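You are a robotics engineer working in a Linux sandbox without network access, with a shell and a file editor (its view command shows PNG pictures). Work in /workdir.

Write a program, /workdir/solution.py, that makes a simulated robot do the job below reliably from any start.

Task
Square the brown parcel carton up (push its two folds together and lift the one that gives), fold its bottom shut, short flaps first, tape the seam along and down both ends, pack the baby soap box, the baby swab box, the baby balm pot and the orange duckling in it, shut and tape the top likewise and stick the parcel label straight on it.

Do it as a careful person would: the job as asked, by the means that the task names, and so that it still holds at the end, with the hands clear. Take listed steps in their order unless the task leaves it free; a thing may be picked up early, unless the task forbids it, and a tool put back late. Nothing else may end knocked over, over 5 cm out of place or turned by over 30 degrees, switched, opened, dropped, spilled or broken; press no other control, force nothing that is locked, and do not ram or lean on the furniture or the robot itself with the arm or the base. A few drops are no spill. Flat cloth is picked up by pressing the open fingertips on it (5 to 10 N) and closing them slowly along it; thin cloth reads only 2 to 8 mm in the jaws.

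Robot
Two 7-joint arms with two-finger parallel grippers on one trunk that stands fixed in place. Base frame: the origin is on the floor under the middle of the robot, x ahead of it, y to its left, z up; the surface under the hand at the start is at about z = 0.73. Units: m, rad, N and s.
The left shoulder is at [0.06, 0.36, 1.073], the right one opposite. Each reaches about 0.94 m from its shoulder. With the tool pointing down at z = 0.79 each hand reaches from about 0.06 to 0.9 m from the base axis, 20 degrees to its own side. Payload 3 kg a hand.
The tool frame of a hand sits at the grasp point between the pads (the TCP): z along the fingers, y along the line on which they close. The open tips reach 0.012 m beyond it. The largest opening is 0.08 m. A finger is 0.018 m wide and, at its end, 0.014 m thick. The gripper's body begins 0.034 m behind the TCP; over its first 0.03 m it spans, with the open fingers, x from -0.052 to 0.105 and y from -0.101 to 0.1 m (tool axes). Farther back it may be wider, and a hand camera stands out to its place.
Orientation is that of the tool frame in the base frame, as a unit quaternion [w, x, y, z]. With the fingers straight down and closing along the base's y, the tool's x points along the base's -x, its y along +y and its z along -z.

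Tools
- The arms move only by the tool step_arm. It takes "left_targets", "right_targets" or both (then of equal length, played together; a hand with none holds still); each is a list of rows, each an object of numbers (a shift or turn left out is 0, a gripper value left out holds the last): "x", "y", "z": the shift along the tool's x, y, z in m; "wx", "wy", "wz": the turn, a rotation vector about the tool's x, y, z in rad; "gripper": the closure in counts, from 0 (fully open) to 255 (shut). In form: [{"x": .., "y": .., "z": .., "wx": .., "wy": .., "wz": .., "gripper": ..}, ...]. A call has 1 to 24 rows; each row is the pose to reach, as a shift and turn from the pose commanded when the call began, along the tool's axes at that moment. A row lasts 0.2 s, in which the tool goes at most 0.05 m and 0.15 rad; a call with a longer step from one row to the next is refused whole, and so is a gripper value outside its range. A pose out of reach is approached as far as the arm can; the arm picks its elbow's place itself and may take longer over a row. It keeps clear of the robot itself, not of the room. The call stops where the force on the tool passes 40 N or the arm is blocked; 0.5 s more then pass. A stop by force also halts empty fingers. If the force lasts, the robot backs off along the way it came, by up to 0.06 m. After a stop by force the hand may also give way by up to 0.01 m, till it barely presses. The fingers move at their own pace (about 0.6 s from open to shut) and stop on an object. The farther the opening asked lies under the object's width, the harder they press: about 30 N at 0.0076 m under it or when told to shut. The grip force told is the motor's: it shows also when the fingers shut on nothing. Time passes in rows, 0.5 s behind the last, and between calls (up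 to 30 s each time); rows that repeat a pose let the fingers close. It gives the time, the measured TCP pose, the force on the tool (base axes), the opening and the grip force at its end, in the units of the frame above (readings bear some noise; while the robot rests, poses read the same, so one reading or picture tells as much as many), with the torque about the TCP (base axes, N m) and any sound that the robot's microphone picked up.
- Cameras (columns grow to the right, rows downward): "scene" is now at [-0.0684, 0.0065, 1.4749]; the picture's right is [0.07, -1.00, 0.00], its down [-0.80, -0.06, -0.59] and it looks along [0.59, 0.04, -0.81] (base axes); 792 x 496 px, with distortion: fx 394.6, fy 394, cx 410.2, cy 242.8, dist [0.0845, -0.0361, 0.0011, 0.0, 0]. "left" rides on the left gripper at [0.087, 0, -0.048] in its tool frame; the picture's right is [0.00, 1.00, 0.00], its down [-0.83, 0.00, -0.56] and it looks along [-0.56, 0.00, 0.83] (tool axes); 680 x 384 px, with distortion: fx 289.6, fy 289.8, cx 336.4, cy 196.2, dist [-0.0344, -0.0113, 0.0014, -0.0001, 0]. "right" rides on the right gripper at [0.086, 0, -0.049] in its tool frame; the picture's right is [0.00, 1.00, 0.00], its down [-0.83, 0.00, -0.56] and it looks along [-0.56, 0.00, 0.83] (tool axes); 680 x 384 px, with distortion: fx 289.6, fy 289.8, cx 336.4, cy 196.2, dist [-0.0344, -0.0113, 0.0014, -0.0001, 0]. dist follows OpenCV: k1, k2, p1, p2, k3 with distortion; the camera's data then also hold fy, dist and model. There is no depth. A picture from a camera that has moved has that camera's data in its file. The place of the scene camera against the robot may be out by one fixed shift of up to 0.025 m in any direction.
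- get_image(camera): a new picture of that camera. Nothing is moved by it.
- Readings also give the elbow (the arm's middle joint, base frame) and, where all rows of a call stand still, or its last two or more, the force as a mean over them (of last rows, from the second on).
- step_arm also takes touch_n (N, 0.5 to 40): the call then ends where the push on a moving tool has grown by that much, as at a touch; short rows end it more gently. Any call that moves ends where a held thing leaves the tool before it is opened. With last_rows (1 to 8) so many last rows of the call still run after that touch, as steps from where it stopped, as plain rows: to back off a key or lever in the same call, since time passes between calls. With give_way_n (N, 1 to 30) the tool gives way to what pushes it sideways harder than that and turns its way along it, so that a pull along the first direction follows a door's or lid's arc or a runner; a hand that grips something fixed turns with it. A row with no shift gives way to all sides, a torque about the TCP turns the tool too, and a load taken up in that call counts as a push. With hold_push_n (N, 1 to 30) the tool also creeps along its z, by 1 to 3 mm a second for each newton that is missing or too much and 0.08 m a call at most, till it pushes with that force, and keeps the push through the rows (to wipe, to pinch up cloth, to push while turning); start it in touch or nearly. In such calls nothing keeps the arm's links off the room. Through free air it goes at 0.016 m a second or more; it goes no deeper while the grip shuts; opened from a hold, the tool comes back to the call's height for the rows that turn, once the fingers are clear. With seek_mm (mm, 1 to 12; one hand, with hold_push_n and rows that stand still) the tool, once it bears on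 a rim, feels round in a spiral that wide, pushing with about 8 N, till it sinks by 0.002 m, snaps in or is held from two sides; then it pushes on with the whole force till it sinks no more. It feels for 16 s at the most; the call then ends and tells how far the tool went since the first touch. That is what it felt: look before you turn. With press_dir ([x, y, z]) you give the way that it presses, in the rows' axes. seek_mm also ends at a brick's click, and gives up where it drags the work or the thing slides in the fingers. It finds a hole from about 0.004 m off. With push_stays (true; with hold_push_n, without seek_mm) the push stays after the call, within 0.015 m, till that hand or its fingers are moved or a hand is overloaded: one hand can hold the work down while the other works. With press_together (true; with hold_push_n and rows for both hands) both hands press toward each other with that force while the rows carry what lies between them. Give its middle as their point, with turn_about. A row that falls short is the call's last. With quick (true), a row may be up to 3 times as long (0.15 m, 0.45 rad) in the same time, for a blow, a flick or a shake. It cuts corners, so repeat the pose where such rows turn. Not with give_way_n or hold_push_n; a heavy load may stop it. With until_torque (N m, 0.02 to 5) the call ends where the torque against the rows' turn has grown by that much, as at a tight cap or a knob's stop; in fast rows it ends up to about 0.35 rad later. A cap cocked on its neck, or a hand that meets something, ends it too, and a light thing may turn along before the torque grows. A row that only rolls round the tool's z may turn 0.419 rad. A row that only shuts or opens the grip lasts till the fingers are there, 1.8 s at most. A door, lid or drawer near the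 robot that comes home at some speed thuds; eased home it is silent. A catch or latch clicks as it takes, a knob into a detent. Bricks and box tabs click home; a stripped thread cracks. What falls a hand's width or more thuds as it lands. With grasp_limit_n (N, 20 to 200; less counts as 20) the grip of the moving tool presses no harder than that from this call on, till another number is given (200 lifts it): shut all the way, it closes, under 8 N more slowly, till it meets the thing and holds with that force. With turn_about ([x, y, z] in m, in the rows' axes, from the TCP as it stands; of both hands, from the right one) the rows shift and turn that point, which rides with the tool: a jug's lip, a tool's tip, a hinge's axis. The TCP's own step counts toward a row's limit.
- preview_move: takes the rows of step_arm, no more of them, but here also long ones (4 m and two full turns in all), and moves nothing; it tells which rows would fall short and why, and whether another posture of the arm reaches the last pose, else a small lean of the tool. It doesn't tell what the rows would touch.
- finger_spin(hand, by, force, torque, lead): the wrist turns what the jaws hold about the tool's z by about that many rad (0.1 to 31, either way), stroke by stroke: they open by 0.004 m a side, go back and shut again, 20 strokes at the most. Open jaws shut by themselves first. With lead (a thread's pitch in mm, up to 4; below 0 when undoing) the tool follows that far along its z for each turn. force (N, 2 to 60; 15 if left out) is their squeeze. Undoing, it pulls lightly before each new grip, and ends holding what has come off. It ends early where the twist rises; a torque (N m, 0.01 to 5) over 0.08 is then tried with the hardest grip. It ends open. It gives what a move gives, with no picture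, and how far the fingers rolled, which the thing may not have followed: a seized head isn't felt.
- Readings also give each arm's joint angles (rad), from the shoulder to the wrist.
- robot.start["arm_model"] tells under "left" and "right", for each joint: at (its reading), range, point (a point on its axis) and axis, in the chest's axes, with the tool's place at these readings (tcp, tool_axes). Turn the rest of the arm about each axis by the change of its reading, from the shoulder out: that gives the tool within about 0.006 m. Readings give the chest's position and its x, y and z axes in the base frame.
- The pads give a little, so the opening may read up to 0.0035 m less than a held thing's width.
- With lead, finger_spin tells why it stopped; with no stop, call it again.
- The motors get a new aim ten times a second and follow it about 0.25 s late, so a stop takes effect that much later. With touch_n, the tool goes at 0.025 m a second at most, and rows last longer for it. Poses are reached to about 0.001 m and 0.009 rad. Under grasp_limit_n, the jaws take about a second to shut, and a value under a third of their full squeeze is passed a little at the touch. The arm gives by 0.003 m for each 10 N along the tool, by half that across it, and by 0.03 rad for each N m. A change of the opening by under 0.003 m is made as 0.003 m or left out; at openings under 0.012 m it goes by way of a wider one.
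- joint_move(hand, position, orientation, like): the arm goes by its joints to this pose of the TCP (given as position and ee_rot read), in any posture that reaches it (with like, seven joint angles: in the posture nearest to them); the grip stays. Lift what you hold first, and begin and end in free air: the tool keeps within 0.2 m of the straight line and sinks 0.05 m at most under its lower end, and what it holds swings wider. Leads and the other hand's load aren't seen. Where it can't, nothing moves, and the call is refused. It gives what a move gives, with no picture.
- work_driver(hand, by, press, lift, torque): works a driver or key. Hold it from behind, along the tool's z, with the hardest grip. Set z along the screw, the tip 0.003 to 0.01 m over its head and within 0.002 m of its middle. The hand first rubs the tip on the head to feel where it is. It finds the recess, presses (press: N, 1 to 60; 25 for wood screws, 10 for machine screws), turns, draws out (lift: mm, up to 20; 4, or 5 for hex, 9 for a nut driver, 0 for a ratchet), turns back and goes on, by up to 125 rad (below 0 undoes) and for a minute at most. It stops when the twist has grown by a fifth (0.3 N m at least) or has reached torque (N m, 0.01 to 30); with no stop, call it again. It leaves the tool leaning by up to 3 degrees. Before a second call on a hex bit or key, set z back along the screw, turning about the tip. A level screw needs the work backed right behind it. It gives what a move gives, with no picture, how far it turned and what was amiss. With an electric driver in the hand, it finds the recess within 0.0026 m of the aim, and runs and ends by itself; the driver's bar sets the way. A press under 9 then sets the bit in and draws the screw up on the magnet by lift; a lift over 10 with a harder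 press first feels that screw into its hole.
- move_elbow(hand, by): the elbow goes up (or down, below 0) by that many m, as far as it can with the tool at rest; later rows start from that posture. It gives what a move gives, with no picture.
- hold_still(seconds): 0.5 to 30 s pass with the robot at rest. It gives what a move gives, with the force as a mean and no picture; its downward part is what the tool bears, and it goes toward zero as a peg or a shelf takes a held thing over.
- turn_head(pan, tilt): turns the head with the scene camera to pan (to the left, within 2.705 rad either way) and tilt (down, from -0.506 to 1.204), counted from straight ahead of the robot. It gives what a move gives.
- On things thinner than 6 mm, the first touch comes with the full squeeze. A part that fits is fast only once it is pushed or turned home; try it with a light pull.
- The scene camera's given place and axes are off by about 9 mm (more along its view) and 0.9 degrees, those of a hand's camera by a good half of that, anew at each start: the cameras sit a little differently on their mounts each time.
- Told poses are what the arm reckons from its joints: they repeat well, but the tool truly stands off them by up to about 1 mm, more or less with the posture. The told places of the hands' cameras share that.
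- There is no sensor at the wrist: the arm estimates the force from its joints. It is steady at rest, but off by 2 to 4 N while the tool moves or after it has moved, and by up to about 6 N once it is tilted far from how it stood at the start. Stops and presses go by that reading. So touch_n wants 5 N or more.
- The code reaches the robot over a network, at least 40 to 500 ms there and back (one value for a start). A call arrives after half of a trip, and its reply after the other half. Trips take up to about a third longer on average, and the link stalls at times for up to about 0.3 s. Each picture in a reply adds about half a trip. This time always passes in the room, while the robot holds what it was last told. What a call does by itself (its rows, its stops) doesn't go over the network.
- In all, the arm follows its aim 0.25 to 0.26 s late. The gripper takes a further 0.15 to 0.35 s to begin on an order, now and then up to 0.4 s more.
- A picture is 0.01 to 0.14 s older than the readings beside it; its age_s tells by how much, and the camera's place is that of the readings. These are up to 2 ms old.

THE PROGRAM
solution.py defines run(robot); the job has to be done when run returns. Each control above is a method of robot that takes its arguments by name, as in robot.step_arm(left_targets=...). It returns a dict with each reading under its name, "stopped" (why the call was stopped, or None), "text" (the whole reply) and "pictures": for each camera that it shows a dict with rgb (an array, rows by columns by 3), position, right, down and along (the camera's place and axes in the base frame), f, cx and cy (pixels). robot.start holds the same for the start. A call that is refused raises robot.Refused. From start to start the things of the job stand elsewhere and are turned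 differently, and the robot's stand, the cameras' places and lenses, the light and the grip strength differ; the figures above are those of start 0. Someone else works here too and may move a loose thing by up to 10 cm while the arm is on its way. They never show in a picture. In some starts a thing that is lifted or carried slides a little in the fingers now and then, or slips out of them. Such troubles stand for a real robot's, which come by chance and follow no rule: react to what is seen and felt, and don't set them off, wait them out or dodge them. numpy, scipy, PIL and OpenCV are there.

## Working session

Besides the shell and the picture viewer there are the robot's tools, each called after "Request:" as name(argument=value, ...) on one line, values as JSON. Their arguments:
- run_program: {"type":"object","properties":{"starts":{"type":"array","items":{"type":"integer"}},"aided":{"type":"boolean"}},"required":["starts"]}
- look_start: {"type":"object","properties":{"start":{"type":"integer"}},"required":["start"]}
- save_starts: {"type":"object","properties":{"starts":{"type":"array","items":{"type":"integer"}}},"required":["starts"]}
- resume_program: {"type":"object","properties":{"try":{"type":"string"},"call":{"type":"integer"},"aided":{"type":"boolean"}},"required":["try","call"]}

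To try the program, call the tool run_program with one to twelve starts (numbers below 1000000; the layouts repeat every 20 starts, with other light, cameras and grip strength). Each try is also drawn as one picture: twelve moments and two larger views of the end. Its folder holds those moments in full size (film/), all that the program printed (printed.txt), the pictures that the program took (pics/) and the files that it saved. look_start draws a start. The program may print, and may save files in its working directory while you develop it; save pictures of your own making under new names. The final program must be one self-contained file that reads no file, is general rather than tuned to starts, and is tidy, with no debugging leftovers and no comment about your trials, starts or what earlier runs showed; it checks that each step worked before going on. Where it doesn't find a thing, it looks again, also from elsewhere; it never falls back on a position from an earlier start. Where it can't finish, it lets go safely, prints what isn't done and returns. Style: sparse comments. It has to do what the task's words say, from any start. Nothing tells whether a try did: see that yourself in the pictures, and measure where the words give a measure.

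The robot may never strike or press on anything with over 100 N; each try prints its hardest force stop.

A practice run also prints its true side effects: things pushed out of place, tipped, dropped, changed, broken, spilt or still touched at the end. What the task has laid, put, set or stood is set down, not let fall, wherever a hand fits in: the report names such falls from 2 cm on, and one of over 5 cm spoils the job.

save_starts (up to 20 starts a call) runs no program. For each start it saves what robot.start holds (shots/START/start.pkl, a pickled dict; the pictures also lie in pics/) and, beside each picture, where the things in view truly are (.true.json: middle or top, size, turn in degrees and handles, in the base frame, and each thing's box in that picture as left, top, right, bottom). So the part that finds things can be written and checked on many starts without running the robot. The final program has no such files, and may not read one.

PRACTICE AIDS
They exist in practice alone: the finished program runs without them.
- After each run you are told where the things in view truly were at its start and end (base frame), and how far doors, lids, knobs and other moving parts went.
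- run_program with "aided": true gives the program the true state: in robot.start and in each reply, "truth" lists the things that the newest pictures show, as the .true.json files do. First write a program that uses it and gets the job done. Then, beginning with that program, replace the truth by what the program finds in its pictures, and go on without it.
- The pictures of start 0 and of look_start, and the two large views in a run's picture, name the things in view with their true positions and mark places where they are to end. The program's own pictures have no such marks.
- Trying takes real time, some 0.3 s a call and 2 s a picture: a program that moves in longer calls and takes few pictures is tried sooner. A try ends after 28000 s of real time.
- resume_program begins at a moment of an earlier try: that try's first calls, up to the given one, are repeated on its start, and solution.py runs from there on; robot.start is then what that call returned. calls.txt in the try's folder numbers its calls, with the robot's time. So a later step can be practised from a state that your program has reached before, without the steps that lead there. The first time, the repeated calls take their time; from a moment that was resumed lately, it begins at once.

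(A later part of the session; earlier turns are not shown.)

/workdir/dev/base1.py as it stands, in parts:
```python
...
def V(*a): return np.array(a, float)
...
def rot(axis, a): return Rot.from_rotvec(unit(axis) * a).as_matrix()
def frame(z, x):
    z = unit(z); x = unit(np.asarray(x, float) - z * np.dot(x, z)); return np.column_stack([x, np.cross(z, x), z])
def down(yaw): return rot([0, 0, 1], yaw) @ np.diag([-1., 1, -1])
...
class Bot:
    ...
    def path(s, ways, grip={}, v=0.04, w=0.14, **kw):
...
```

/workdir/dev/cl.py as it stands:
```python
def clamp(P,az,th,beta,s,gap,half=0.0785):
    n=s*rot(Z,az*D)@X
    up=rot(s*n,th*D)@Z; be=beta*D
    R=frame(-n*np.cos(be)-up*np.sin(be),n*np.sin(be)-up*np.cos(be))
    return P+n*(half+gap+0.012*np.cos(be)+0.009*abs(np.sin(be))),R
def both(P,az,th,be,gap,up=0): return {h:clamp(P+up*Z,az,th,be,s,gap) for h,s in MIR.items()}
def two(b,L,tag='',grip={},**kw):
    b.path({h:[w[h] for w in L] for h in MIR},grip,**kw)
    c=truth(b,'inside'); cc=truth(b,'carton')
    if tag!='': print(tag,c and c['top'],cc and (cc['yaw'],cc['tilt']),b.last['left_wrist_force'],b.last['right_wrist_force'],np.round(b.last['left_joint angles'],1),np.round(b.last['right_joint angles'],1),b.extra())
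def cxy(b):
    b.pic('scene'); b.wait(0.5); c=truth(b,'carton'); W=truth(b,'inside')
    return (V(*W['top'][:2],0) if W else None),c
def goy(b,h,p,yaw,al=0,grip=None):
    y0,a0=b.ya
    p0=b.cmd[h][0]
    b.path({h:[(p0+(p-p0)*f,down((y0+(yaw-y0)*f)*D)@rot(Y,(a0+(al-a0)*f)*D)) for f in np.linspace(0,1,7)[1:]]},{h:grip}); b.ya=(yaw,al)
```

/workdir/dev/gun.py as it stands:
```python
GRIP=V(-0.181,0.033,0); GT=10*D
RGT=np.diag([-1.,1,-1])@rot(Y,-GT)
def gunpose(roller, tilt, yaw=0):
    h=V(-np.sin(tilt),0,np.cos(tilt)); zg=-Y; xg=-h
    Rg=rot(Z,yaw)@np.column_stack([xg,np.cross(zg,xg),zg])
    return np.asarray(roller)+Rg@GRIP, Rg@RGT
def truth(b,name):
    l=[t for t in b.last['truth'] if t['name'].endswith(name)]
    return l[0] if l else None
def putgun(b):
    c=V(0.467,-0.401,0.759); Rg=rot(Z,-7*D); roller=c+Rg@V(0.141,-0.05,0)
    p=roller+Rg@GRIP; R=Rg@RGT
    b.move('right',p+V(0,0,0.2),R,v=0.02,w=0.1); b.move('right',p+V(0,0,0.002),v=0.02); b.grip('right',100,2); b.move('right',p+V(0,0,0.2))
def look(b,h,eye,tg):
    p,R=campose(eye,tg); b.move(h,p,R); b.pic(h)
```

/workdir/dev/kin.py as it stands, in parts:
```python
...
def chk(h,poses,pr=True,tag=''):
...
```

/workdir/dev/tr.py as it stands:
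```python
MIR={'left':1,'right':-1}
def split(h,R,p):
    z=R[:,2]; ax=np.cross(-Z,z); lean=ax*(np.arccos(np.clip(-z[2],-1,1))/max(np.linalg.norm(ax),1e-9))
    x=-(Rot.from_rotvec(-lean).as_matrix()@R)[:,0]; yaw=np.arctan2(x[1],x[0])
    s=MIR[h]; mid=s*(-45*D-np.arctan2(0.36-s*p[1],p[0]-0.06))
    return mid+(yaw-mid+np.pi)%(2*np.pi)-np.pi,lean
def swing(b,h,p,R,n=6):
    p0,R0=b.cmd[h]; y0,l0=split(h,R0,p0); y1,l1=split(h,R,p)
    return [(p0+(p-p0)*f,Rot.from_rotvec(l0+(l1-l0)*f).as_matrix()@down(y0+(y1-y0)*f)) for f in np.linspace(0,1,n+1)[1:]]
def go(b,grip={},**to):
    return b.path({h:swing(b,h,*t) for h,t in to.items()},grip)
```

```bash
cd /workdir/dev; for f in e9.py e10.py e11.py e13.py e14.py e15.py e16.py e18.py; do echo "#### $f"; cat $f; done; for r in 022 026 027 028 029; do echo == $r; tail -n 22 ../runs/${r}_start19/printed.txt | cut -c1-200; done
```

```text
#### e9.py
def run(robot):
    b = Bot(robot); C=V(0.549,-0.123,0.9165); Q=rot(Z,-39*D)
    def tip(s,a,r=0.05,up=0,out=0,lean=20):
        a=a*D
        R=(down(-90*D) if s>0 else down(90*D))@rot(Y,-lean*D)
        tp=V(s*0.035,s*(0.076-r*np.sin(a)+0.011*np.cos(a)+out),r*np.cos(a)+0.004*np.sin(a)+up)
        return C+Q@(tp-R[:,2]*0.012),Q@R
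    H=(('left',1),('right',-1))
    b.path({'left':[(V(0.45,0.15,1.12),down(-80*D))],'right':[(V(0.6,-0.33,1.12),down(90*D))]})
    b.path({h:[tip(s,-37,up=0.12,out=0.02),tip(s,-37,out=0.02)] for h,s in H},{'left':255,'right':255}); b.pic('scene');b.pic('left'); b.pic('right')
    for A in ((-30,-15,0),(10,20),(30,40),(50,60),(70,80),(85,90)):
        b.path({h:[tip(s,a) for a in A] for h,s in H},v=0.008); b.show(A[-1])
    b.pic('scene');b.pic('left'); b.pic('right')
    b.path({h:[tip(s,90,up=0.1,out=0.03)] for h,s in H},v=0.02); b.pic('scene'); b.wait(0.5); b.show('up')
#### e10.py
def run(robot):
    b = Bot(robot); C=V(0.549,-0.123,0.9165); Q=rot(Z,-39*D)
    def tip(s,a,r=0.052,up=0,out=0):
        a=a*D; d=r*np.sin(a)+(0.009 if a>np.pi/2 else -0.009*np.cos(a)**0.5)-out
        R=(down(0) if s<0 else down(np.pi))@rot(Y,-12*D)
        return C+Q@V(s*(0.105-d),0,-0.004+r*np.cos(a)+0.012+0.003+up),Q@R
    H=(('left',-1),('right',1))
    b.path({h:[tip(s,90,up=0.08)] for h,s in H},{'left':255,'right':255}); b.pic('scene');b.pic('left'); b.pic('right')
    for a in (50,65,75,85,95,105,115):
        b.path({h:[tip(s,a)] for h,s in H},v=0.008); b.wait(1); b.show(a)
    b.path({h:[tip(s,125)] for h,s in H},v=0.008)
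    for t in (1,5,10,30,30):
        b.wait(t); b.show(t)
    b.path({h:[tip(s,a) for a in (100,80,50)] for h,s in H},v=0.02)
    for t in (1,5,30):
        b.wait(t); b.show(t)
    for k in range(3):
        b.path({h:[tip(s,a) for a in (80,100,125,125,100,80,50)] for h,s in H},v=0.02); b.show('rep')
#### e11.py
def run(robot):
    b = Bot(robot); C=V(0.549,-0.123,0.9165)
    p=C+V(0,0.076,0.058); R=down(180*D)
    b.path({'right':[(p+V(0,0,0.06),R),(p,R)]},{'right':100}); b.grip('right',255,2); print(b.last['right_opening'])
    C=V(0.55,-0.03,0.9165)
    b.move('right',p+V(0,0,0.002))
    b.move('right',C+V(0.076,0,0.06),down(90*D),v=0.01,w=0.08); b.move('right',C+V(0.076,0,0.058)); b.grip('right',100,3)
    b.move('right',C+V(0.076,0,0.16)); b.move('right',C+V(0,-0.25,0.2),down(0)); cen(b)
    Q=rot(Z,-90*D)
    shorts(b,C,Q); cen(b)
    # hand A: camera over the near flap
    RA=down(0)@rot(Y,12*D); print(RA[:,2])
    if RA[0,2]>0: RA=down(0)@rot(Y,-12*D)
    def A(z,dx=-0.006): return C+V(dx,0,z)-RA[:,2]*0.012,RA
    b.path({'left':[A(0.11),A(0.045)]},{'left':0}); b.pic('scene'); b.pic('left'); b.wait(0.5); b.show('A')
    for z in (0.03,0.015,0.0,-0.006):
        b.path({'left':[A(z)]},v=0.008); b.show(z)
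    RB=frame(V(0,np.sin(65*D),-np.cos(65*D)),-Z)
    def B(a,r=0.055,out=0,back=0):
        a=a*D
        return C+V(-0.076+r*np.sin(a)-0.016*np.cos(a)-out,-0.085-back,r*np.cos(a)+0.006*np.sin(a))-RB[:,2]*0.012,RB
    b.path({'right':[(V(0.5,-0.3,1.05),down(90*D)),B(0,out=0.02,back=0.06),B(0,out=0.015)]},{'right':255}); b.pic('scene'); b.pic('right')
    for a in ((0,10,20),(30,40),(50,55)):
        b.path({'right':[B(x) for x in a]},v=0.008); b.show(a[-1])
    b.pic('scene'); b.pic('right'); b.pic('left')
    b.path({'left':[A(0.05,0.0),A(0.12,0.0)]},v=0.02); b.show('A out')
    b.path({'right':[B(x) for x in (65,75,85,90)]},v=0.008); b.show(90)
    b.pic('scene'); b.pic('right'); b.pic('left')
#### e13.py
def run(robot):
    b = Bot(robot); C=V(0.551,-0.033,0.9185); Q=rot(Z,-94*D); az=-94*D
    p,R=b.cmd['right']
    b.path({'right':[(p+V(0,0,0.004),R),(p+V(-0.022,0,0.004),R),(p+V(-0.022,0,0.001),R)]},v=0.005); b.show('B')
    RA=Q@frame(V(np.sin(30*D),0,-np.cos(30*D)),-X)
    def A(z): return C+Q@V(-0.065,0,z+0.004)-RA[:,2]*0.012,RA
    p,R=b.cmd['left']
    b.path({'left':[(p+V(0,0,0.03),R),(p+V(0,0.08,0.05),R),A(0.05),A(0.005)]}); b.path({'left':[A(-0.006)]},v=0.005); b.show('A')
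    p,R=b.cmd['right']
    b.path({'right':[(p+V(0,-0.06,0.03),R),(V(0.5,-0.35,1.0),down(60*D))]},{'right':0}); b.show('B off')
    c=V(0.467,-0.401,0.759); yaw=-7*D; Rg=rot(Z,yaw)
    roller=c+Rg@V(0.141,-0.05,0)
    p=roller+Rg@GRIP; R=Rg@RGT
    b.move('right',p+V(0,0,0.12),R)
    b.move('right',p,R,v=0.03)
    b.grip('right',255,2); print(b.last['right_opening'],b.last['right_grip_force'])
    b.move('right',p+V(0,0,0.15),R,v=0.01)
    def G(x,z,t=0): return gunpose(C+Q@V(x,0,z),t*D,az)
    b.move('right',*G(0.2,0.0),v=0.02,w=0.07); b.wait(0.5)
    def sh(t): 
        g=truth(b,'gun'); print(t,b.last['right_wrist_force'],b.last['right_wrist_torque'],b.last['right_opening'],b.last['left_wrist_force'],b.extra(), truth(b,'carton')['centre'],g and g['centre'])
    b.pic('scene');b.pic('right'); b.pic('left'); b.wait(0.5); sh('up'); print(b.last['right_joint angles'], G(0.2,0)[0], b.last['truth'])
#### e14.py
RGT=np.diag([-1.,1,-1])@rot(Y,-17*D)
def run(robot):
    b = Bot(robot); C=V(0.553,-0.033,0.9185); Q=rot(Z,-94*D); az=-94*D
    def G(x,z,t=0): return gunpose(C+Q@V(x,0,z),t*D,az)
    def sh(t): 
        g=truth(b,'gun'); c=truth(b,'carton'); f=truth(b,'front bottom flap')
        print(t,b.last['right_wrist_force'],b.last['right_wrist_torque'][0],b.last['right_opening'],b.last['left_wrist_force'],b.extra(), c and c['centre'],g and (np.round((V(*g['centre'])-b.cmd['right'][0])@b.cmd['right'][1],3)),f and f['now'])
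    b.pic('scene'); b.pic('left')
    b.move('right',*G(0.15,-0.05,-5),v=0.02); b.wait(0.5); sh('near')
    for x in (0.124,0.115,0.113):
        b.move('right',*G(x,-0.05,-5),v=0.005); sh(x)
    for z in (-0.03,-0.01,0):
        b.move('right',*G(0.114,z,-5),v=0.005); sh(z)
    for x,z,t in ((0.117,0.012,-3),(0.11,0.016,0),(0.10,0.016,5),(0.098,0.0105,10),(0.09,0.0105,12),(0.08,0.0105,12),(0.06,0.0105,12),(0.04,0.0105,12),(0.03,0.0105,12)):
        b.move('right',*G(x,z,t),v=0.005); sh((x,z))
    b.pic('left')
    p,R=b.cmd['left']
    b.move('left',p+V(0,0.02,0.03),v=0.01); sh('A off')
    b.move('left',*campose(C+V(0.0,0.2,0.09),C+V(0,-0.05,0),up=(0,0,-1))); b.pic('left')
#### e15.py
RGT=np.diag([-1.,1,-1])@rot(Y,-17*D)
def run(robot):
    b = Bot(robot); C=V(0.553,-0.033,0.9185); Q=rot(Z,-94*D); az=-94*D
    p,R=b.cmd['right']
    for d in (0.005,0.01,0.02,0.03,0.05,0.08):
        b.move('right',p+V(0,0,d),v=0.01); print(d,b.last['right_wrist_force'],b.extra())
    b.move('right',p+V(0,-0.1,0.1),v=0.01); print(d,b.last['right_wrist_force'],b.extra()); b.pic('scene')
    putgun(b); b.pic('scene')
    b.move('right',None,down(60*D))
    look(b,'right',C+V(0,-0.25,0.08),C+V(0,-0.1,0))
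#### e16.py
def run(robot):
    b = Bot(robot)
    pl,Rl=b.cmd['left']; pr,Rr=b.cmd['right']
    b.path({'left':[(pl+V(0,0,0.12),Rl)],'right':[(pr+V(0,-0.02,0.1),Rr)]},v=0.02)
    b.path({'right':[(V(0.5,-0.4,1.05),down(30*D))]},{'right':0}); C,az=cp(b); b.show('rest',True)
    az=86
    def A(C,az,z,x=0): return C+rot(Z,az*D)@V(x,0,z+0.012),down(az*D)
    b.path({'left':[A(C,az,0.1,-0.03),A(C,az,0.05,-0.03)]},{'left':20})
    for z in (0.035,0.02,0.005,-0.002,-0.005):
        b.path({'left':[A(C,az,z,-0.03)]},v=0.008); b.show(z)
    C1=V(0.47,-0.13,C[2])
    for f in (0.2,0.4,0.6,0.8,1):
        b.path({'left':[A(C+(C1-C)*f,az+(35-az)*f,-0.005,-0.03)]},v=0.01,w=0.05); b.show(f)
    print(cp(b))
#### e18.py
def sag(b):
    b.pic('scene'); b.pic('right'); b.wait(0.5); g=truth(b,'gun'); p,R=b.pose('right')
    d=(V(*g['handles'][0])-V(*g['centre']))@R
    return np.arctan2(-d[2],d[0])
def run(robot):
    global RGT
    b = Bot(robot); C=V(0.474,-0.122,0.9185); az=36; Q=rot(Z,az*D)
    s=sag(b); print('sag',s/D); RGT=down(0)@rot(Y,-s)
    def G(x,z,t=0,y=0): return gunpose(C+Q@V(x,y,z),t*D,az*D)
    def sh(t): 
        g=truth(b,'gun'); c=truth(b,'inside'); f=truth(b,'front bottom flap'); f2=truth(b,'back bottom flap')
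        print(t,(V(*b.last['right_wrist_force'])@Q).round(1),(V(*b.last['right_wrist_torque'])@Q)[1].round(2),b.last['right_opening'],b.last['left_wrist_force'][2],b.extra(), c and (c['top'][:2],c['yaw']),f and f['now'],f2 and f2['now'])
    b.move('left',b.cmd['left'][0]-V(0,0,0.003))
    b.move('right',*G(0.14,-0.02,-10),v=0.02); s=sag(b); print('sag',s/D); RGT=down(0)@rot(Y,-s)
    b.move('right',*G(0.135,-0.048,-20),v=0.02); b.wait(0.5); sh('near'); print(b.last['right_joint angles'])
    for x in (0.121,0.112,0.106):
        b.move('right',*G(x,-0.048,-20),v=0.005); sh(x)
    for z in (-0.03,-0.01,0):
        b.move('right',*G(0.106,z,-20),v=0.005); sh(z)
    for x,z,t in ((0.109,0.006,-15),(0.108,0.012,-5),(0.104,0.012,5),(0.098,0.0105,10),(0.08,0.0105,12),(0.06,0.0105,12)):
        b.move('right',*G(x,z,t),v=0.005); sh((x,z))
    p,R=b.cmd['left']
    b.move('left',p+V(0,0,0.02),v=0.005); sh('A off')
    RS=Q@frame(V(0,-np.sin(40*D),-np.cos(40*D)),Y)
    def S(z): return C+Q@V(0.0,0.058,z+0.005)-RS[:,2]*0.012,RS
    b.path({'left':[(p+Q@V(0,0.1,0.08),R),S(0.06),S(0.005)]},{'left':0}); b.pic('left'); b.path({'left':[S(-0.008)]},v=0.005); sh('S'); print(b.last['left_joint angles'])
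    for x,z,t in ((0.02,0.0105,12),(-0.03,0.0105,12),(-0.08,0.0105,20),(-0.10,0.009,45),(-0.106,0.008,55),(-0.11,0.002,55),(-0.112,-0.005,55),(-0.109,-0.015,55),(-0.109,-0.035,55),(-0.109,-0.055,55),(-0.125,-0.055,55),(-0.14,-0.055,55),(-0.17,-0.04,50),(-0.17,0.03,30)):
        b.move('right',*G(x,z,t),v=0.005,w=0.05); sh((x,z))
        if z==-0.055: b.pic('left'); print(b.last['right_joint angles'])
    p,R=b.cmd['left']
    b.move('left',p+V(0,0,0.02),v=0.005); sh('A off'); b.move('left',p+Q@V(0,0.15,0.15));b.pic('left')
    putgun(b); b.pic('scene'); b.wait(0.5); b.show('end',True)
== 022
pinch t=40 babof=-15.6 ftf=2.2 ltf=-1.7 lw=2.0 ([0.492, -0.074, 0.773], 0.0, 20) L [1.1, -1.5, -1.3] R [0.4, 1.8, 5.2]
0.0058
0.0035
60 t=54 babof=-3.1 ftf=1.3 ltf=-1.4 lw=59.1 ([0.462, -0.091, 0.938], -59.0, 87) L [0.8, 2.2, -1.2] R [0.6, -2.4, 0.8]
0.0035 [-0.05, 0.07, 0.3]
90 t=56 babof=-3.6 ftf=1.3 ltf=-1.4 lw=89.6 ([0.411, -0.107, 0.935], -89.0, 86) L [1.5, 1.3, -3.6] R [1.1, -3.4, 0.5]
0.0035 [0.16, 0.15, 0.29]
120 t=58 babof=-4.3 ftf=1.3 ltf=-1.4 lw=120.0 ([0.359, -0.095, 0.935], -119.0, 85) L [3.5, 1.9, -2.7] R [0.0, -3.0, -0.2]
0.0035 [-0.07, 0.23, 0.26]
135 t=59 babof=-4.8 ftf=1.2 ltf=-1.4 lw=135.0 ([0.338, -0.078, 0.936], -134.0, 85) L [2.4, 2.3, -3.3] R [-0.3, -3.5, 0.1]
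0.0035 [0.1, 0.2, 0.31]
145 t=60 babof=-4.5 ftf=1.2 ltf=-1.4 lw=135.0 ([0.332, -0.078, 0.939], -135.0, 83) L [-0.2, 6.6, -3.6] R [1.6, -8.7, -0.5]
0.0058 [-0.11, 0.09, 0.55]
{'': ([0.332, -0.079, 0.939], None), 'left wall': ([0.482, -0.002, 0.938], 135.0), 'back wall': ([0.485, -0.079, 0.947], 45.0)} -135.0 83
back t=70 babof=-4.7 ltf=-1.4 lw=88.6 rw=88.6 ([0.444, -0.14, 0.933], -75.0, 85) L [0.6, -0.5, -2.7] R [-0.9, -1.1, 0.1]
{'': ([0.444, -0.139, 0.933], None), 'back wall': ([0.592, -0.103, 0.946], 91.4), 'left wall': ([0.491, -0.018, 0.936], 88.6), 'right wall': ([0.545, -0.224, 0.943], 88.6)} -75.0 85
  stop: stopped in row 3 (right hand): the force on the tool changed by as much as was asked; the 
down t=81 ltf=-1.4 lw=86.1 rw=86.1 ([0.542, -0.199, 0.864], 0.0, 90) L [0.0, -1.6, -1.1] R [1.2, -1.1, 1.6]
     ["stopped in row 3 (right hand): the force on the tool changed by as much as was asked; the commanded pose now lies on the row's line, as far along as the tool got"]
[ 0.4951 -0.0454  0.9766]
{'': ([0.544, -0.2, 0.861], None), 'left wall': ([0.442, -0.123, 0.861], 86.1), 'right wall': ([0.655, -0.123, 0.861], 86.1)} 0.0 90
free t=89 babof=-0.7 fbof=0.0 ftf=1.0 lbof=0.0 lw=86.1 rbof=0.0 rw=86.1 ([0.544, -0.2, 0.861], 0.0, 90) L [0.8, -0.8, -1.2] R [0.8, -1.4, 0.6]
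== 026
0 t=146 babof=-3.8 batf=1.2 fbof=-3.8 lbof=65.2 lw=94.1 rbof=65.1 rw=94.1 ([0.499, -0.181, 0.863], -46.0, 90) L [3.9, 1.2, -1.6] R [-2.1, -2.2, 1.9]
20 t=148 babof=6.4 fbof=6.4 lbof=65.4 lw=89.9 rbof=65.3 rw=89.9 ([0.484, -0.16, 0.861], -55.0, 90) L [12.4, 6.4, 0.2] R [-9.8, -9.3, 4.6]
  stop: stopped in row 4 (right hand): the force on the tool passed its limit 
40 t=149 babof=6.4 batf=1.4 fbof=6.4 ftf=-1.6 lbof=65.5 lw=89.9 rbof=65.4 rw=89.9 ([0.487, -0.155, 0.861], -56.0, 90) L [7.2, 4.1, -2.5] R [-4.6, -6.7, 2.8]
  stop: stopped in row 5 (right hand): the force on the tool passed its limit 
60 t=151 babof=6.4 fbof=6.4 lbof=65.5 lw=89.9 rbof=65.5 rw=89.9 ([0.491, -0.153, 0.862], -57.0, 90) L [7.3, 3.1, -2.0] R [-5.4, -3.3, 1.5]
  stop: stopped in row 5 (right hand): the force on the tool passed its limit 
80 t=152 babof=6.4 batf=1.3 fbof=6.4 lbof=65.6 lw=89.9 rbof=65.5 rw=89.9 ([0.494, -0.151, 0.861], -57.0, 90) L [7.9, 1.3, -3.7] R [-5.8, -5.1, 4.6]
  stop: stopped in row 5 (right hand): the force on the tool passed its limit 
90 t=155 babof=6.4 batf=1.3 fbof=6.4 lbof=65.7 lw=89.9 rbof=65.6 rw=89.9 ([0.497, -0.151, 0.862], -57.0, 90) L [6.1, 1.7, -1.8] R [-4.3, -2.8, 4.5]
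  stop: stopped in row 4 (left hand): the force on the tool passed its limit a
up t=160 babof=6.5 fbof=6.5 lbof=65.8 ltf=-1.3 lw=89.9 rbof=65.8 rw=89.9 ([0.485, -0.147, 0.904], -61.0, 90) L [8.6, 3.5, -2.6] R [-7.7, -5.4, 0.1]
== 027
50 t=142 babof=-36.6 fbof=-36.9 lbof=65.4 ltf=-1.3 lw=88.2 rbof=65.3 rw=88.2 ([0.499, -0.181, 0.861], -39.0, 90) L [-0.2, -1.3, -2.0] R [0.9, -1.0, 2.7]
65 t=145 babof=-36.6 fbof=-36.9 lbof=65.6 ltf=-1.3 lw=88.2 rbof=65.5 rw=88.2 ([0.499, -0.181, 0.861], -39.0, 90) L [0.5, -2.2, -1.4] R [0.0, -1.1, 3.1]
75 t=148 babof=-36.6 fbof=-36.9 lbof=74.8 ltf=-1.3 lw=88.2 rbof=74.7 rw=88.2 ([0.499, -0.181, 0.861], -39.0, 90) L [0.8, -0.8, -1.0] R [0.5, -1.3, 4.2]
85 t=151 babof=-36.6 fbof=-36.9 lbof=84.7 ltf=-1.3 lw=88.2 rbof=84.2 rw=88.2 ([0.499, -0.181, 0.861], -39.0, 90) L [0.6, -0.4, -2.0] R [1.2, -2.5, 3.0]
  !short left 0.006 [0.56, 0.375, 0.234, 2.032, -0.206, 0.543, 0.253] ['left hand out of reach, approached as far as the arm can: row 2 (row 2: the arm would meet the other arm; short by 0.006 m and 0
95 t=154 babof=-36.6 fbof=-36.9 lbof=91.2 ltf=-1.3 lw=88.1 rbof=95.2 rw=88.1 ([0.499, -0.181, 0.861], -39.0, 90) L [-0.7, -2.3, -1.2] R [0.2, -3.0, 3.8]
105 t=157 babof=-36.6 fbof=-36.9 lbof=104.9 ltf=-1.3 lw=88.1 rbof=104.8 rw=88.1 ([0.499, -0.181, 0.861], -39.0, 90) L [0.4, -2.2, 0.4] R [0.5, -1.8, 4.8]
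115 t=160 babof=-41.7 fbof=-41.1 lbof=113.0 ltf=-1.3 lw=88.1 rbof=112.2 rw=88.1 ([0.499, -0.181, 0.861], -39.0, 90) L [1.7, -1.8, 1.9] R [-1.9, -0.9, 6.2]
1 t=163 babof=-52.2 fbof=-49.6 lbof=120.3 ltf=-1.3 lw=88.0 rbof=119.5 rw=88.0 ([0.499, -0.181, 0.861], -39.0, 90) L [3.2, -4.5, 3.4] R [-4.6, 1.7, 11.3]
5 t=169 babof=-52.3 fbof=-49.7 lbof=120.4 ltf=-1.3 lw=88.0 rbof=119.5 rw=88.0 ([0.499, -0.181, 0.861], -39.0, 90) L [3.0, -4.0, 3.4] R [-4.5, 1.4, 11.0]
10 t=180 babof=-52.4 fbof=-49.8 lbof=120.5 ltf=-1.3 lw=88.0 rbof=119.6 rw=88.0 ([0.499, -0.181, 0.861], -39.0, 90) L [2.7, -3.8, 3.5] R [-4.0, 1.5, 10.7]
30 t=210 babof=-52.4 fbof=-49.9 lbof=120.6 ltf=-1.3 lw=88.0 rbof=119.7 rw=88.0 ([0.499, -0.181, 0.861], -39.0, 90) L [2.2, -3.8, 3.6] R [-3.5, 1.6, 10.8]
30 t=241 babof=-52.5 fbof=-50.0 lbof=120.7 ltf=-1.3 lw=88.0 rbof=119.8 rw=88.0 ([0.499, -0.181, 0.861], -39.0, 90) L [2.3, -3.6, 3.6] R [-3.3, 1.4, 10.5]
1 t=246 babof=-36.6 fbof=-36.8 lbof=70.4 ltf=-1.3 lw=88.4 rbof=69.5 rw=88.4 ([0.499, -0.182, 0.861], -39.0, 90) L [0.7, -1.8, -3.5] R [-0.8, -0.7, 1.8]
5 t=252 babof=-36.6 fbof=-36.8 lbof=70.4 ltf=-1.3 lw=88.4 rbof=69.5 rw=88.4 ([0.499, -0.182, 0.861], -39.0, 90) L [0.8, -1.8, -3.5] R [-0.7, -0.7, 1.8]
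30 t=282 babof=-36.6 fbof=-36.8 lbof=70.4 ltf=-1.3 lw=88.4 rbof=69.5 rw=88.4 ([0.499, -0.182, 0.861], -39.0, 90) L [0.8, -1.7, -3.5] R [-0.6, -0.7, 1.8]
rep t=286 babof=-36.6 fbof=-36.8 lbof=70.4 ltf=-1.3 lw=88.2 rbof=69.5 rw=88.2 ([0.499, -0.182, 0.861], -39.0, 90) L [-1.3, -1.5, -1.9] R [0.4, -0.5, 0.5]
rep t=290 babof=-36.6 fbof=-36.8 lbof=70.4 ltf=-1.3 lw=87.8 rbof=69.5 rw=87.8 ([0.498, -0.181, 0.861], -39.0, 90) L [3.1, -1.0, -1.9] R [0.8, -0.5, 2.7]
rep t=294 babof=-36.6 fbof=-36.8 lbof=70.4 ltf=-1.3 lw=87.8 rbof=69.6 rw=87.8 ([0.498, -0.182, 0.861], -39.0, 90) L [1.2, -1.0, -4.1] R [0.1, -1.0, 0.4]
== 028
0.0035
{'': ([0.475, -0.025, 0.861], None), 'right wall': ([0.551, -0.137, 0.861], 86.5), 'left wall': ([0.552, 0.077, 0.861], 86.5), 'back wall': ([0.628, -0.035, 0.861], 93.5)} -90.0 90
45 t=114 lbof=43.9 ltf=-1.3 lw=88.9 rbof=43.4 rw=88.9 ([0.475, -0.028, 0.861], -91.0, 90) L [0.1, 4.7, -1.6] R [1.6, -7.7, 4.3]
90 t=116 lbof=93.0 ltf=-1.3 lw=89.1 rbof=94.3 rw=89.1 ([0.475, -0.029, 0.861], -91.0, 90) L [1.6, 2.3, 1.0] R [1.3, -2.7, 8.0]
110 t=117 lbof=118.0 ltf=-1.3 lw=89.1 rbof=119.0 rw=89.1 ([0.475, -0.029, 0.861], -91.0, 90) L [1.4, -2.4, 1.5] R [0.1, -0.6, 9.0]
up t=122 lbof=60.2 ltf=-1.3 lw=89.0 rbof=60.8 rw=89.0 ([0.475, -0.029, 0.861], -91.0, 90) L [1.7, -1.1, -0.5] R [0.1, 0.0, 1.8]
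{'': ([0.475, -0.029, 0.861], None), 'right wall': ([0.551, -0.137, 0.861], 89.0), 'left wall': ([0.553, 0.076, 0.861], 89.0)} -91.0 90
[-0.2079  0.     -0.9781]
A t=129 ftf=1.3 lbof=60.2 lw=89.0 rbof=60.8 rw=89.0 ([0.475, -0.029, 0.861], -91.0, 90) L [0.5, -0.5, -1.4] R [0.3, -0.5, 2.7]
0.03 t=130 ftf=1.3 lbof=65.7 lw=89.0 rbof=66.1 rw=89.0 ([0.475, -0.029, 0.861], -91.0, 90) L [0.6, -1.1, -1.1] R [0.2, -0.5, 2.8]
0.015 t=131 ftf=1.2 lbof=77.3 lw=89.0 rbof=77.5 rw=89.0 ([0.475, -0.029, 0.861], -91.0, 90) L [-0.6, -1.4, 0.5] R [0.4, -0.5, 2.7]
0.0 t=132 ftf=1.4 lbof=89.6 lw=89.0 rbof=89.6 rw=89.0 ([0.475, -0.029, 0.861], -91.0, 90) L [0.1, -1.0, 0.4] R [0.3, -0.5, 2.8]
-0.006 t=133 ftf=1.2 lbof=94.2 lw=89.0 rbof=94.2 rw=89.0 ([0.475, -0.029, 0.861], -91.0, 90) L [0.2, -0.3, 2.4] R [0.3, -0.5, 2.8]
20 t=141 batf=1.5 fbof=8.0 lbof=94.8 lw=87.4 rbof=95.0 rw=87.4 ([0.482, -0.03, 0.861], -87.0, 90) L [3.1, 0.2, 2.6] R [-3.7, 0.2, 7.1]
40 t=143 batf=2.6 fbof=8.1 lbof=94.2 lw=87.4 rbof=95.1 rw=87.4 ([0.492, -0.033, 0.861], -81.0, 90) L [3.2, 1.0, 3.0] R [-4.0, -0.1, 10.4]
55 t=144 fbof=7.4 ftf=-1.9 lbof=94.1 lw=87.4 rbof=95.0 rw=87.4 ([0.5, -0.036, 0.861], -77.0, 90) L [3.5, 0.0, 2.7] R [-4.9, 0.3, 10.1]
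A out t=148 fbof=1.3 ftf=-1.3 lbof=61.0 ltf=-1.3 lw=87.7 rbof=60.8 rw=87.7 ([0.504, -0.036, 0.861], -75.0, 90) L [1.0, -0.4, -0.5] R [0.0, 1.0, 6.0]
90 t=150 ftf=-1.3 lbof=61.0 ltf=-1.3 lw=87.2 rbof=60.7 rw=87.2 ([0.519, -0.041, 0.861], -70.0, 90) L [1.0, -0.5, -0.6] R [0.4, 2.6, 6.7]
== 029
10 t=144 fbof=9.6 lbof=94.8 lw=88.4 rbof=94.8 rw=88.4 ([0.476, -0.029, 0.862], -90.0, 90) L [1.8, -2.3, 0.8] R [-1.2, 0.7, 4.8]
0.0032 [-0.69, -0.18, 0.4]
20 t=145 batf=1.1 fbof=18.8 lbof=94.7 lw=88.4 rbof=94.6 rw=88.4 ([0.477, -0.029, 0.862], -90.0, 90) L [2.2, -2.0, 1.1] R [-2.3, 1.8, 7.5]
0.0035 [-0.95, -0.33, 0.43]
30 t=147 batf=1.4 fbof=29.2 lbof=94.6 lw=88.2 rbof=94.5 rw=88.2 ([0.477, -0.029, 0.861], -90.0, 90) L [2.2, -2.0, 1.3] R [-2.3, 1.9, 8.3]
0.0035 [-0.85, -0.27, 0.53]
40 t=148 batf=1.4 fbof=39.2 lbof=94.6 lw=88.1 rbof=94.5 rw=88.1 ([0.477, -0.029, 0.861], -90.0, 90) L [1.8, -1.3, 1.7] R [-0.8, 1.6, 8.9]
0.0035 [-0.82, -0.31, 0.47]
50 t=150 batf=1.3 fbof=49.6 lbof=94.7 lw=88.2 rbof=94.6 rw=88.2 ([0.477, -0.029, 0.861], -90.0, 90) L [1.2, -1.2, 2.1] R [-0.5, 2.8, 11.1]
0.0032 [-0.86, -0.31, 0.53]
A out t=153 fbof=49.7 lbof=88.2 lw=88.3 rbof=85.6 rw=88.3 ([0.477, -0.029, 0.861], -90.0, 90) L [2.2, -1.0, -1.5] R [-0.3, 2.8, 11.3]
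70 t=156 fbof=69.8 lbof=89.1 lw=88.1 rbof=87.7 rw=88.1 ([0.478, -0.029, 0.862], -90.0, 90) L [2.2, -1.8, -1.0] R [0.5, 1.2, 10.3]
0.0032 [-0.83, -0.25, 0.45]
A on t=158 fbof=70.5 lbof=89.1 lw=88.1 rbof=87.8 rw=88.1 ([0.478, -0.029, 0.861], -90.0, 90) L [-1.5, 0.1, 4.5] R [1.1, 0.8, 7.8]
B out t=161 fbof=71.2 lbof=89.1 lw=88.1 rbof=87.9 rw=88.1 ([0.478, -0.03, 0.861], -90.0, 90) L [0.0, -2.1, 3.5] R [0.4, 2.8, 5.7]
A down t=162 fbof=87.8 lbof=89.6 lw=88.1 rbof=89.5 rw=88.1 ([0.478, -0.03, 0.861], -90.0, 90) L [-0.7, 1.1, 1.7] R [0.4, 2.7, 5.6]
0.001 t=163 fbof=90.0 lbof=89.7 lw=88.2 rbof=89.7 rw=88.2 ([0.478, -0.03, 0.861], -90.0, 90) L [-0.5, 1.0, 3.6] R [0.4, 2.7, 5.6]
-0.002 t=164 fbof=90.2 lbof=89.9 lw=88.2 rbof=89.9 rw=88.2 ([0.478, -0.03, 0.861], -90.0, 90) L [-0.4, 2.3, 8.4] R [0.4, 2.7, 5.6]
20 t=170 babof=19.0 fbof=90.3 lbof=90.0 ltf=-1.3 lw=88.2 rbof=90.0 rw=88.2 ([0.477, -0.03, 0.861], -90.0, 90) L [-5.9, 2.0, 10.1] R [10.3, -0.7, 4.1]
40 t=172 babof=36.4 fbof=90.3 ftf=1.1 lbof=90.0 lw=90.1 rbof=90.0 rw=90.1 ([0.473, -0.028, 0.861], -94.0, 90) L [-6.2, 2.2, 9.4] R [11.3, 1.9, 5.2]
60 t=174 babof=61.5 fbof=90.3 ftf=1.2 lbof=90.0 lw=90.1 rbof=90.0 rw=90.2 ([0.472, -0.028, 0.861], -94.0, 90) L [-6.2, 1.3, 8.6] R [8.5, 1.1, 8.4]
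90 t=176 babof=90.3 fbof=90.3 lbof=90.0 lw=90.2 rbof=90.0 rw=90.2 ([0.474, -0.028, 0.861], -94.0, 90) L [-0.8, -0.7, 7.2] R [3.7, 0.9, 16.6]
```

```bash
cd /workdir/dev; cat > /tmp/s2.py <<'EOF'
import sys; sys.path.insert(0,'/workdir/dev')
from scan import *
def mk(C):
    def P(a,back=0,r=0.058,io=18*D):
        a=a*D; rh=V(np.sin(a),0,np.cos(a)); R=frame(Y*np.cos(io)-rh*np.sin(io),-rh)
        return C+V(-0.0765,-0.096-back,0)+r*rh,R
    return P
for cx,cy in ((0.46,-0.2),(0.5,-0.16),(0.5,-0.2),(0.5,-0.28)):
    P=mk(V(cx,cy,0.8435)); chk('right',[(V(0.5,-0.4,1.05),down(90*D)),P(-39,0.04),P(-39),P(0),P(70)])
    P=mk(V(cx,cy,0.8435))
for cx,cy in ((0.44,-0.2),(0.5,-0.2),(0.5,-0.26)):
  for az in (30,38):
    C=V(cx,cy,0.845); Q=rot(Z,az*D)
    def G(x,z,t=0,y=0): return gunpose(C+Q@V(x,y,z),t*D,az*D)
    for t0 in (-25,-15):
        r=chk('right',[(V(0.45,-0.6,0.95),down(0)),G(0,0.03,0,-0.2),G(0.135,-0.048,t0),G(0.108,-0.006,t0),G(0.08,0.013,18),G(-0.108,0.011,18),G(-0.132,-0.018,55),G(-0.13,-0.054,55),G(-0.17,0.04,10)],False)
        print(cx,cy,az,t0,[(round(x[0]*1000),round(x[1],2)) for x in r[2:]], np.linalg.norm(r[2][3][4]-V(0.06,-0.36,1.073)).round(3))
EOF
python3 /tmp/s2.py | sed 's/np.float64//g'
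```

```text
 r [ 0.5  -0.4   1.05] err 0.000 marg 0.59 [-0.03 -0.29 -0.06  2.45 -0.02  0.99 -1.65] elb [ 0.05 -0.36  1.4 ] wr [ 0.41 -0.39  1.26]
 r [ 0.347 -0.336  0.889] err 0.000 marg 0.00 [-0.37  0.1  -0.19  2.82  1.17  1.43 -3.65] elb [ 0.16 -0.42  1.38] wr [ 0.29 -0.51  1.02]
 r [ 0.347 -0.296  0.889] err 0.001 marg 0.00 [-0.35  0.07 -0.08  2.88  1.3   1.38 -3.65] elb [ 0.15 -0.4   1.38] wr [ 0.29 -0.47  1.02]
 r [ 0.384 -0.296  0.902] err 0.000 marg 0.32 [-0.27  0.09 -0.07  2.72  1.15  1.39 -2.82] elb [ 0.16 -0.4   1.38] wr [ 0.36 -0.47  1.04]
 r [ 0.438 -0.296  0.863] err 0.000 marg 0.75 [-0.26  0.52 -0.04  2.28  0.98  1.67 -1.64] elb [ 0.28 -0.42  1.31] wr [ 0.47 -0.49  0.97]
 r [ 0.5  -0.4   1.05] err 0.000 marg 0.59 [-0.03 -0.29 -0.06  2.45 -0.02  0.99 -1.65] elb [ 0.05 -0.36  1.4 ] wr [ 0.41 -0.39  1.26]
 r [ 0.387 -0.296  0.889] err 0.000 marg 0.03 [-0.24  0.13 -0.14  2.78  1.35  1.39 -3.62] elb [ 0.18 -0.4   1.38] wr [ 0.33 -0.47  1.02]
 r [ 0.387 -0.256  0.889] err 0.000 marg 0.03 [-0.2   0.11 -0.04  2.81  1.47  1.35 -3.62] elb [ 0.17 -0.39  1.38] wr [ 0.33 -0.43  1.02]
 r [ 0.424 -0.256  0.902] err 0.000 marg 0.40 [-0.16  0.14 -0.04  2.64  1.28  1.35 -2.78] elb [ 0.18 -0.38  1.37] wr [ 0.39 -0.43  1.04]
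 r [ 0.478 -0.256  0.863] err 0.000 marg 0.84 [-0.19  0.57 -0.01  2.2   1.07  1.65 -1.58] elb [ 0.3  -0.41  1.29] wr [ 0.51 -0.45  0.97]
 r [ 0.5  -0.4   1.05] err 0.000 marg 0.59 [-0.03 -0.29 -0.06  2.45 -0.02  0.99 -1.65] elb [ 0.05 -0.36  1.4 ] wr [ 0.41 -0.39  1.26]
 r [ 0.387 -0.336  0.889] err 0.000 marg 0.04 [-0.35  0.16 -0.15  2.73  1.23  1.43 -3.61] elb [ 0.18 -0.42  1.37] wr [ 0.33 -0.51  1.02]
 r [ 0.387 -0.296  0.889] err 0.000 marg 0.03 [-0.32  0.13 -0.06  2.78  1.34  1.38 -3.61] elb [ 0.17 -0.4   1.38] wr [ 0.33 -0.47  1.02]
 r [ 0.424 -0.296  0.902] err 0.000 marg 0.43 [-0.25  0.16 -0.06  2.6   1.17  1.4  -2.78] elb [ 0.19 -0.4   1.37] wr [ 0.39 -0.47  1.04]
 r [ 0.478 -0.296  0.863] err 0.000 marg 0.88 [-0.26  0.59 -0.03  2.16  1.    1.7  -1.58] elb [ 0.29 -0.42  1.29] wr [ 0.51 -0.49  0.97]
 r [ 0.5  -0.4   1.05] err 0.000 marg 0.59 [-0.03 -0.29 -0.06  2.45 -0.02  0.99 -1.65] elb [ 0.05 -0.36  1.4 ] wr [ 0.41 -0.39  1.26]
 r [ 0.387 -0.416  0.889] err 0.000 marg 0.06 [-0.57  0.24 -0.14  2.59  1.04  1.51 -3.59] elb [ 0.18 -0.45  1.36] wr [ 0.33 -0.59  1.02]
 r [ 0.387 -0.376  0.889] err 0.000 marg 0.06 [-0.55  0.2  -0.06  2.66  1.12  1.46 -3.59] elb [ 0.18 -0.44  1.37] wr [ 0.33 -0.55  1.02]
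 r [ 0.424 -0.376  0.902] err 0.000 marg 0.54 [-0.42  0.23 -0.1   2.5   1.    1.49 -2.79] elb [ 0.2  -0.43  1.36] wr [ 0.39 -0.55  1.04]
 r [ 0.478 -0.376  0.863] err 0.000 marg 0.99 [-0.38  0.64 -0.07  2.05  0.87  1.8  -1.59] elb [ 0.29 -0.46  1.28] wr [ 0.51 -0.57  0.97]
0.44 -0.2 30 -25 [(0, (0.77)), (0, (0.78)), (0, (0.79)), (0, (0.33)), (0, (0.08)), (0, (0.1)), (0, (0.32))] 0.657
0.44 -0.2 30 -15 [(0, (1.0)), (0, (0.99)), (0, (0.79)), (0, (0.33)), (0, (0.08)), (0, (0.1)), (0, (0.32))] 0.621
0.44 -0.2 38 -25 [(0, (0.77)), (0, (0.79)), (0, (0.88)), (0, (0.45)), (0, (0.24)), (0, (0.25)), (0, (0.44))] 0.669
0.44 -0.2 38 -15 [(0, (0.97)), (0, (1.0)), (0, (0.88)), (0, (0.45)), (0, (0.24)), (0, (0.25)), (0, (0.44))] 0.635
0.5 -0.2 30 -25 [(0, (0.56)), (0, (0.65)), (0, (1.01)), (0, (0.51)), (0, (0.22)), (0, (0.24)), (0, (0.48))] 0.71
0.5 -0.2 30 -15 [(0, (0.8)), (0, (0.89)), (0, (1.01)), (0, (0.51)), (0, (0.22)), (0, (0.24)), (0, (0.48))] 0.676
0.5 -0.2 38 -25 [(1, (0.34)), (0, (0.64)), (0, (1.1)), (0, (0.64)), (0, (0.39)), (0, (0.4)), (0, (0.62))] 0.719
0.5 -0.2 38 -15 [(0, (0.74)), (0, (0.9)), (0, (1.1)), (0, (0.64)), (0, (0.39)), (0, (0.4)), (0, (0.62))] 0.689
0.5 -0.26 30 -25 [(0, (0.59)), (0, (0.7)), (0, (1.03)), (0, (0.58)), (0, (0.34)), (0, (0.36)), (0, (0.56))] 0.707
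0.5 -0.26 30 -15 [(0, (0.82)), (0, (0.94)), (0, (1.03)), (0, (0.58)), (0, (0.34)), (0, (0.36)), (0, (0.56))] 0.673
0.5 -0.26 38 -25 [(0, (0.5)), (0, (0.71)), (0, (1.12)), (0, (0.71)), (0, (0.51)), (0, (0.52)), (0, (0.7))] 0.716
0.5 -0.26 38 -15 [(0, (0.77)), (0, (0.93)), (0, (1.12)), (0, (0.71)), (0, (0.51)), (0, (0.52)), (0, (0.7))] 0.684
```

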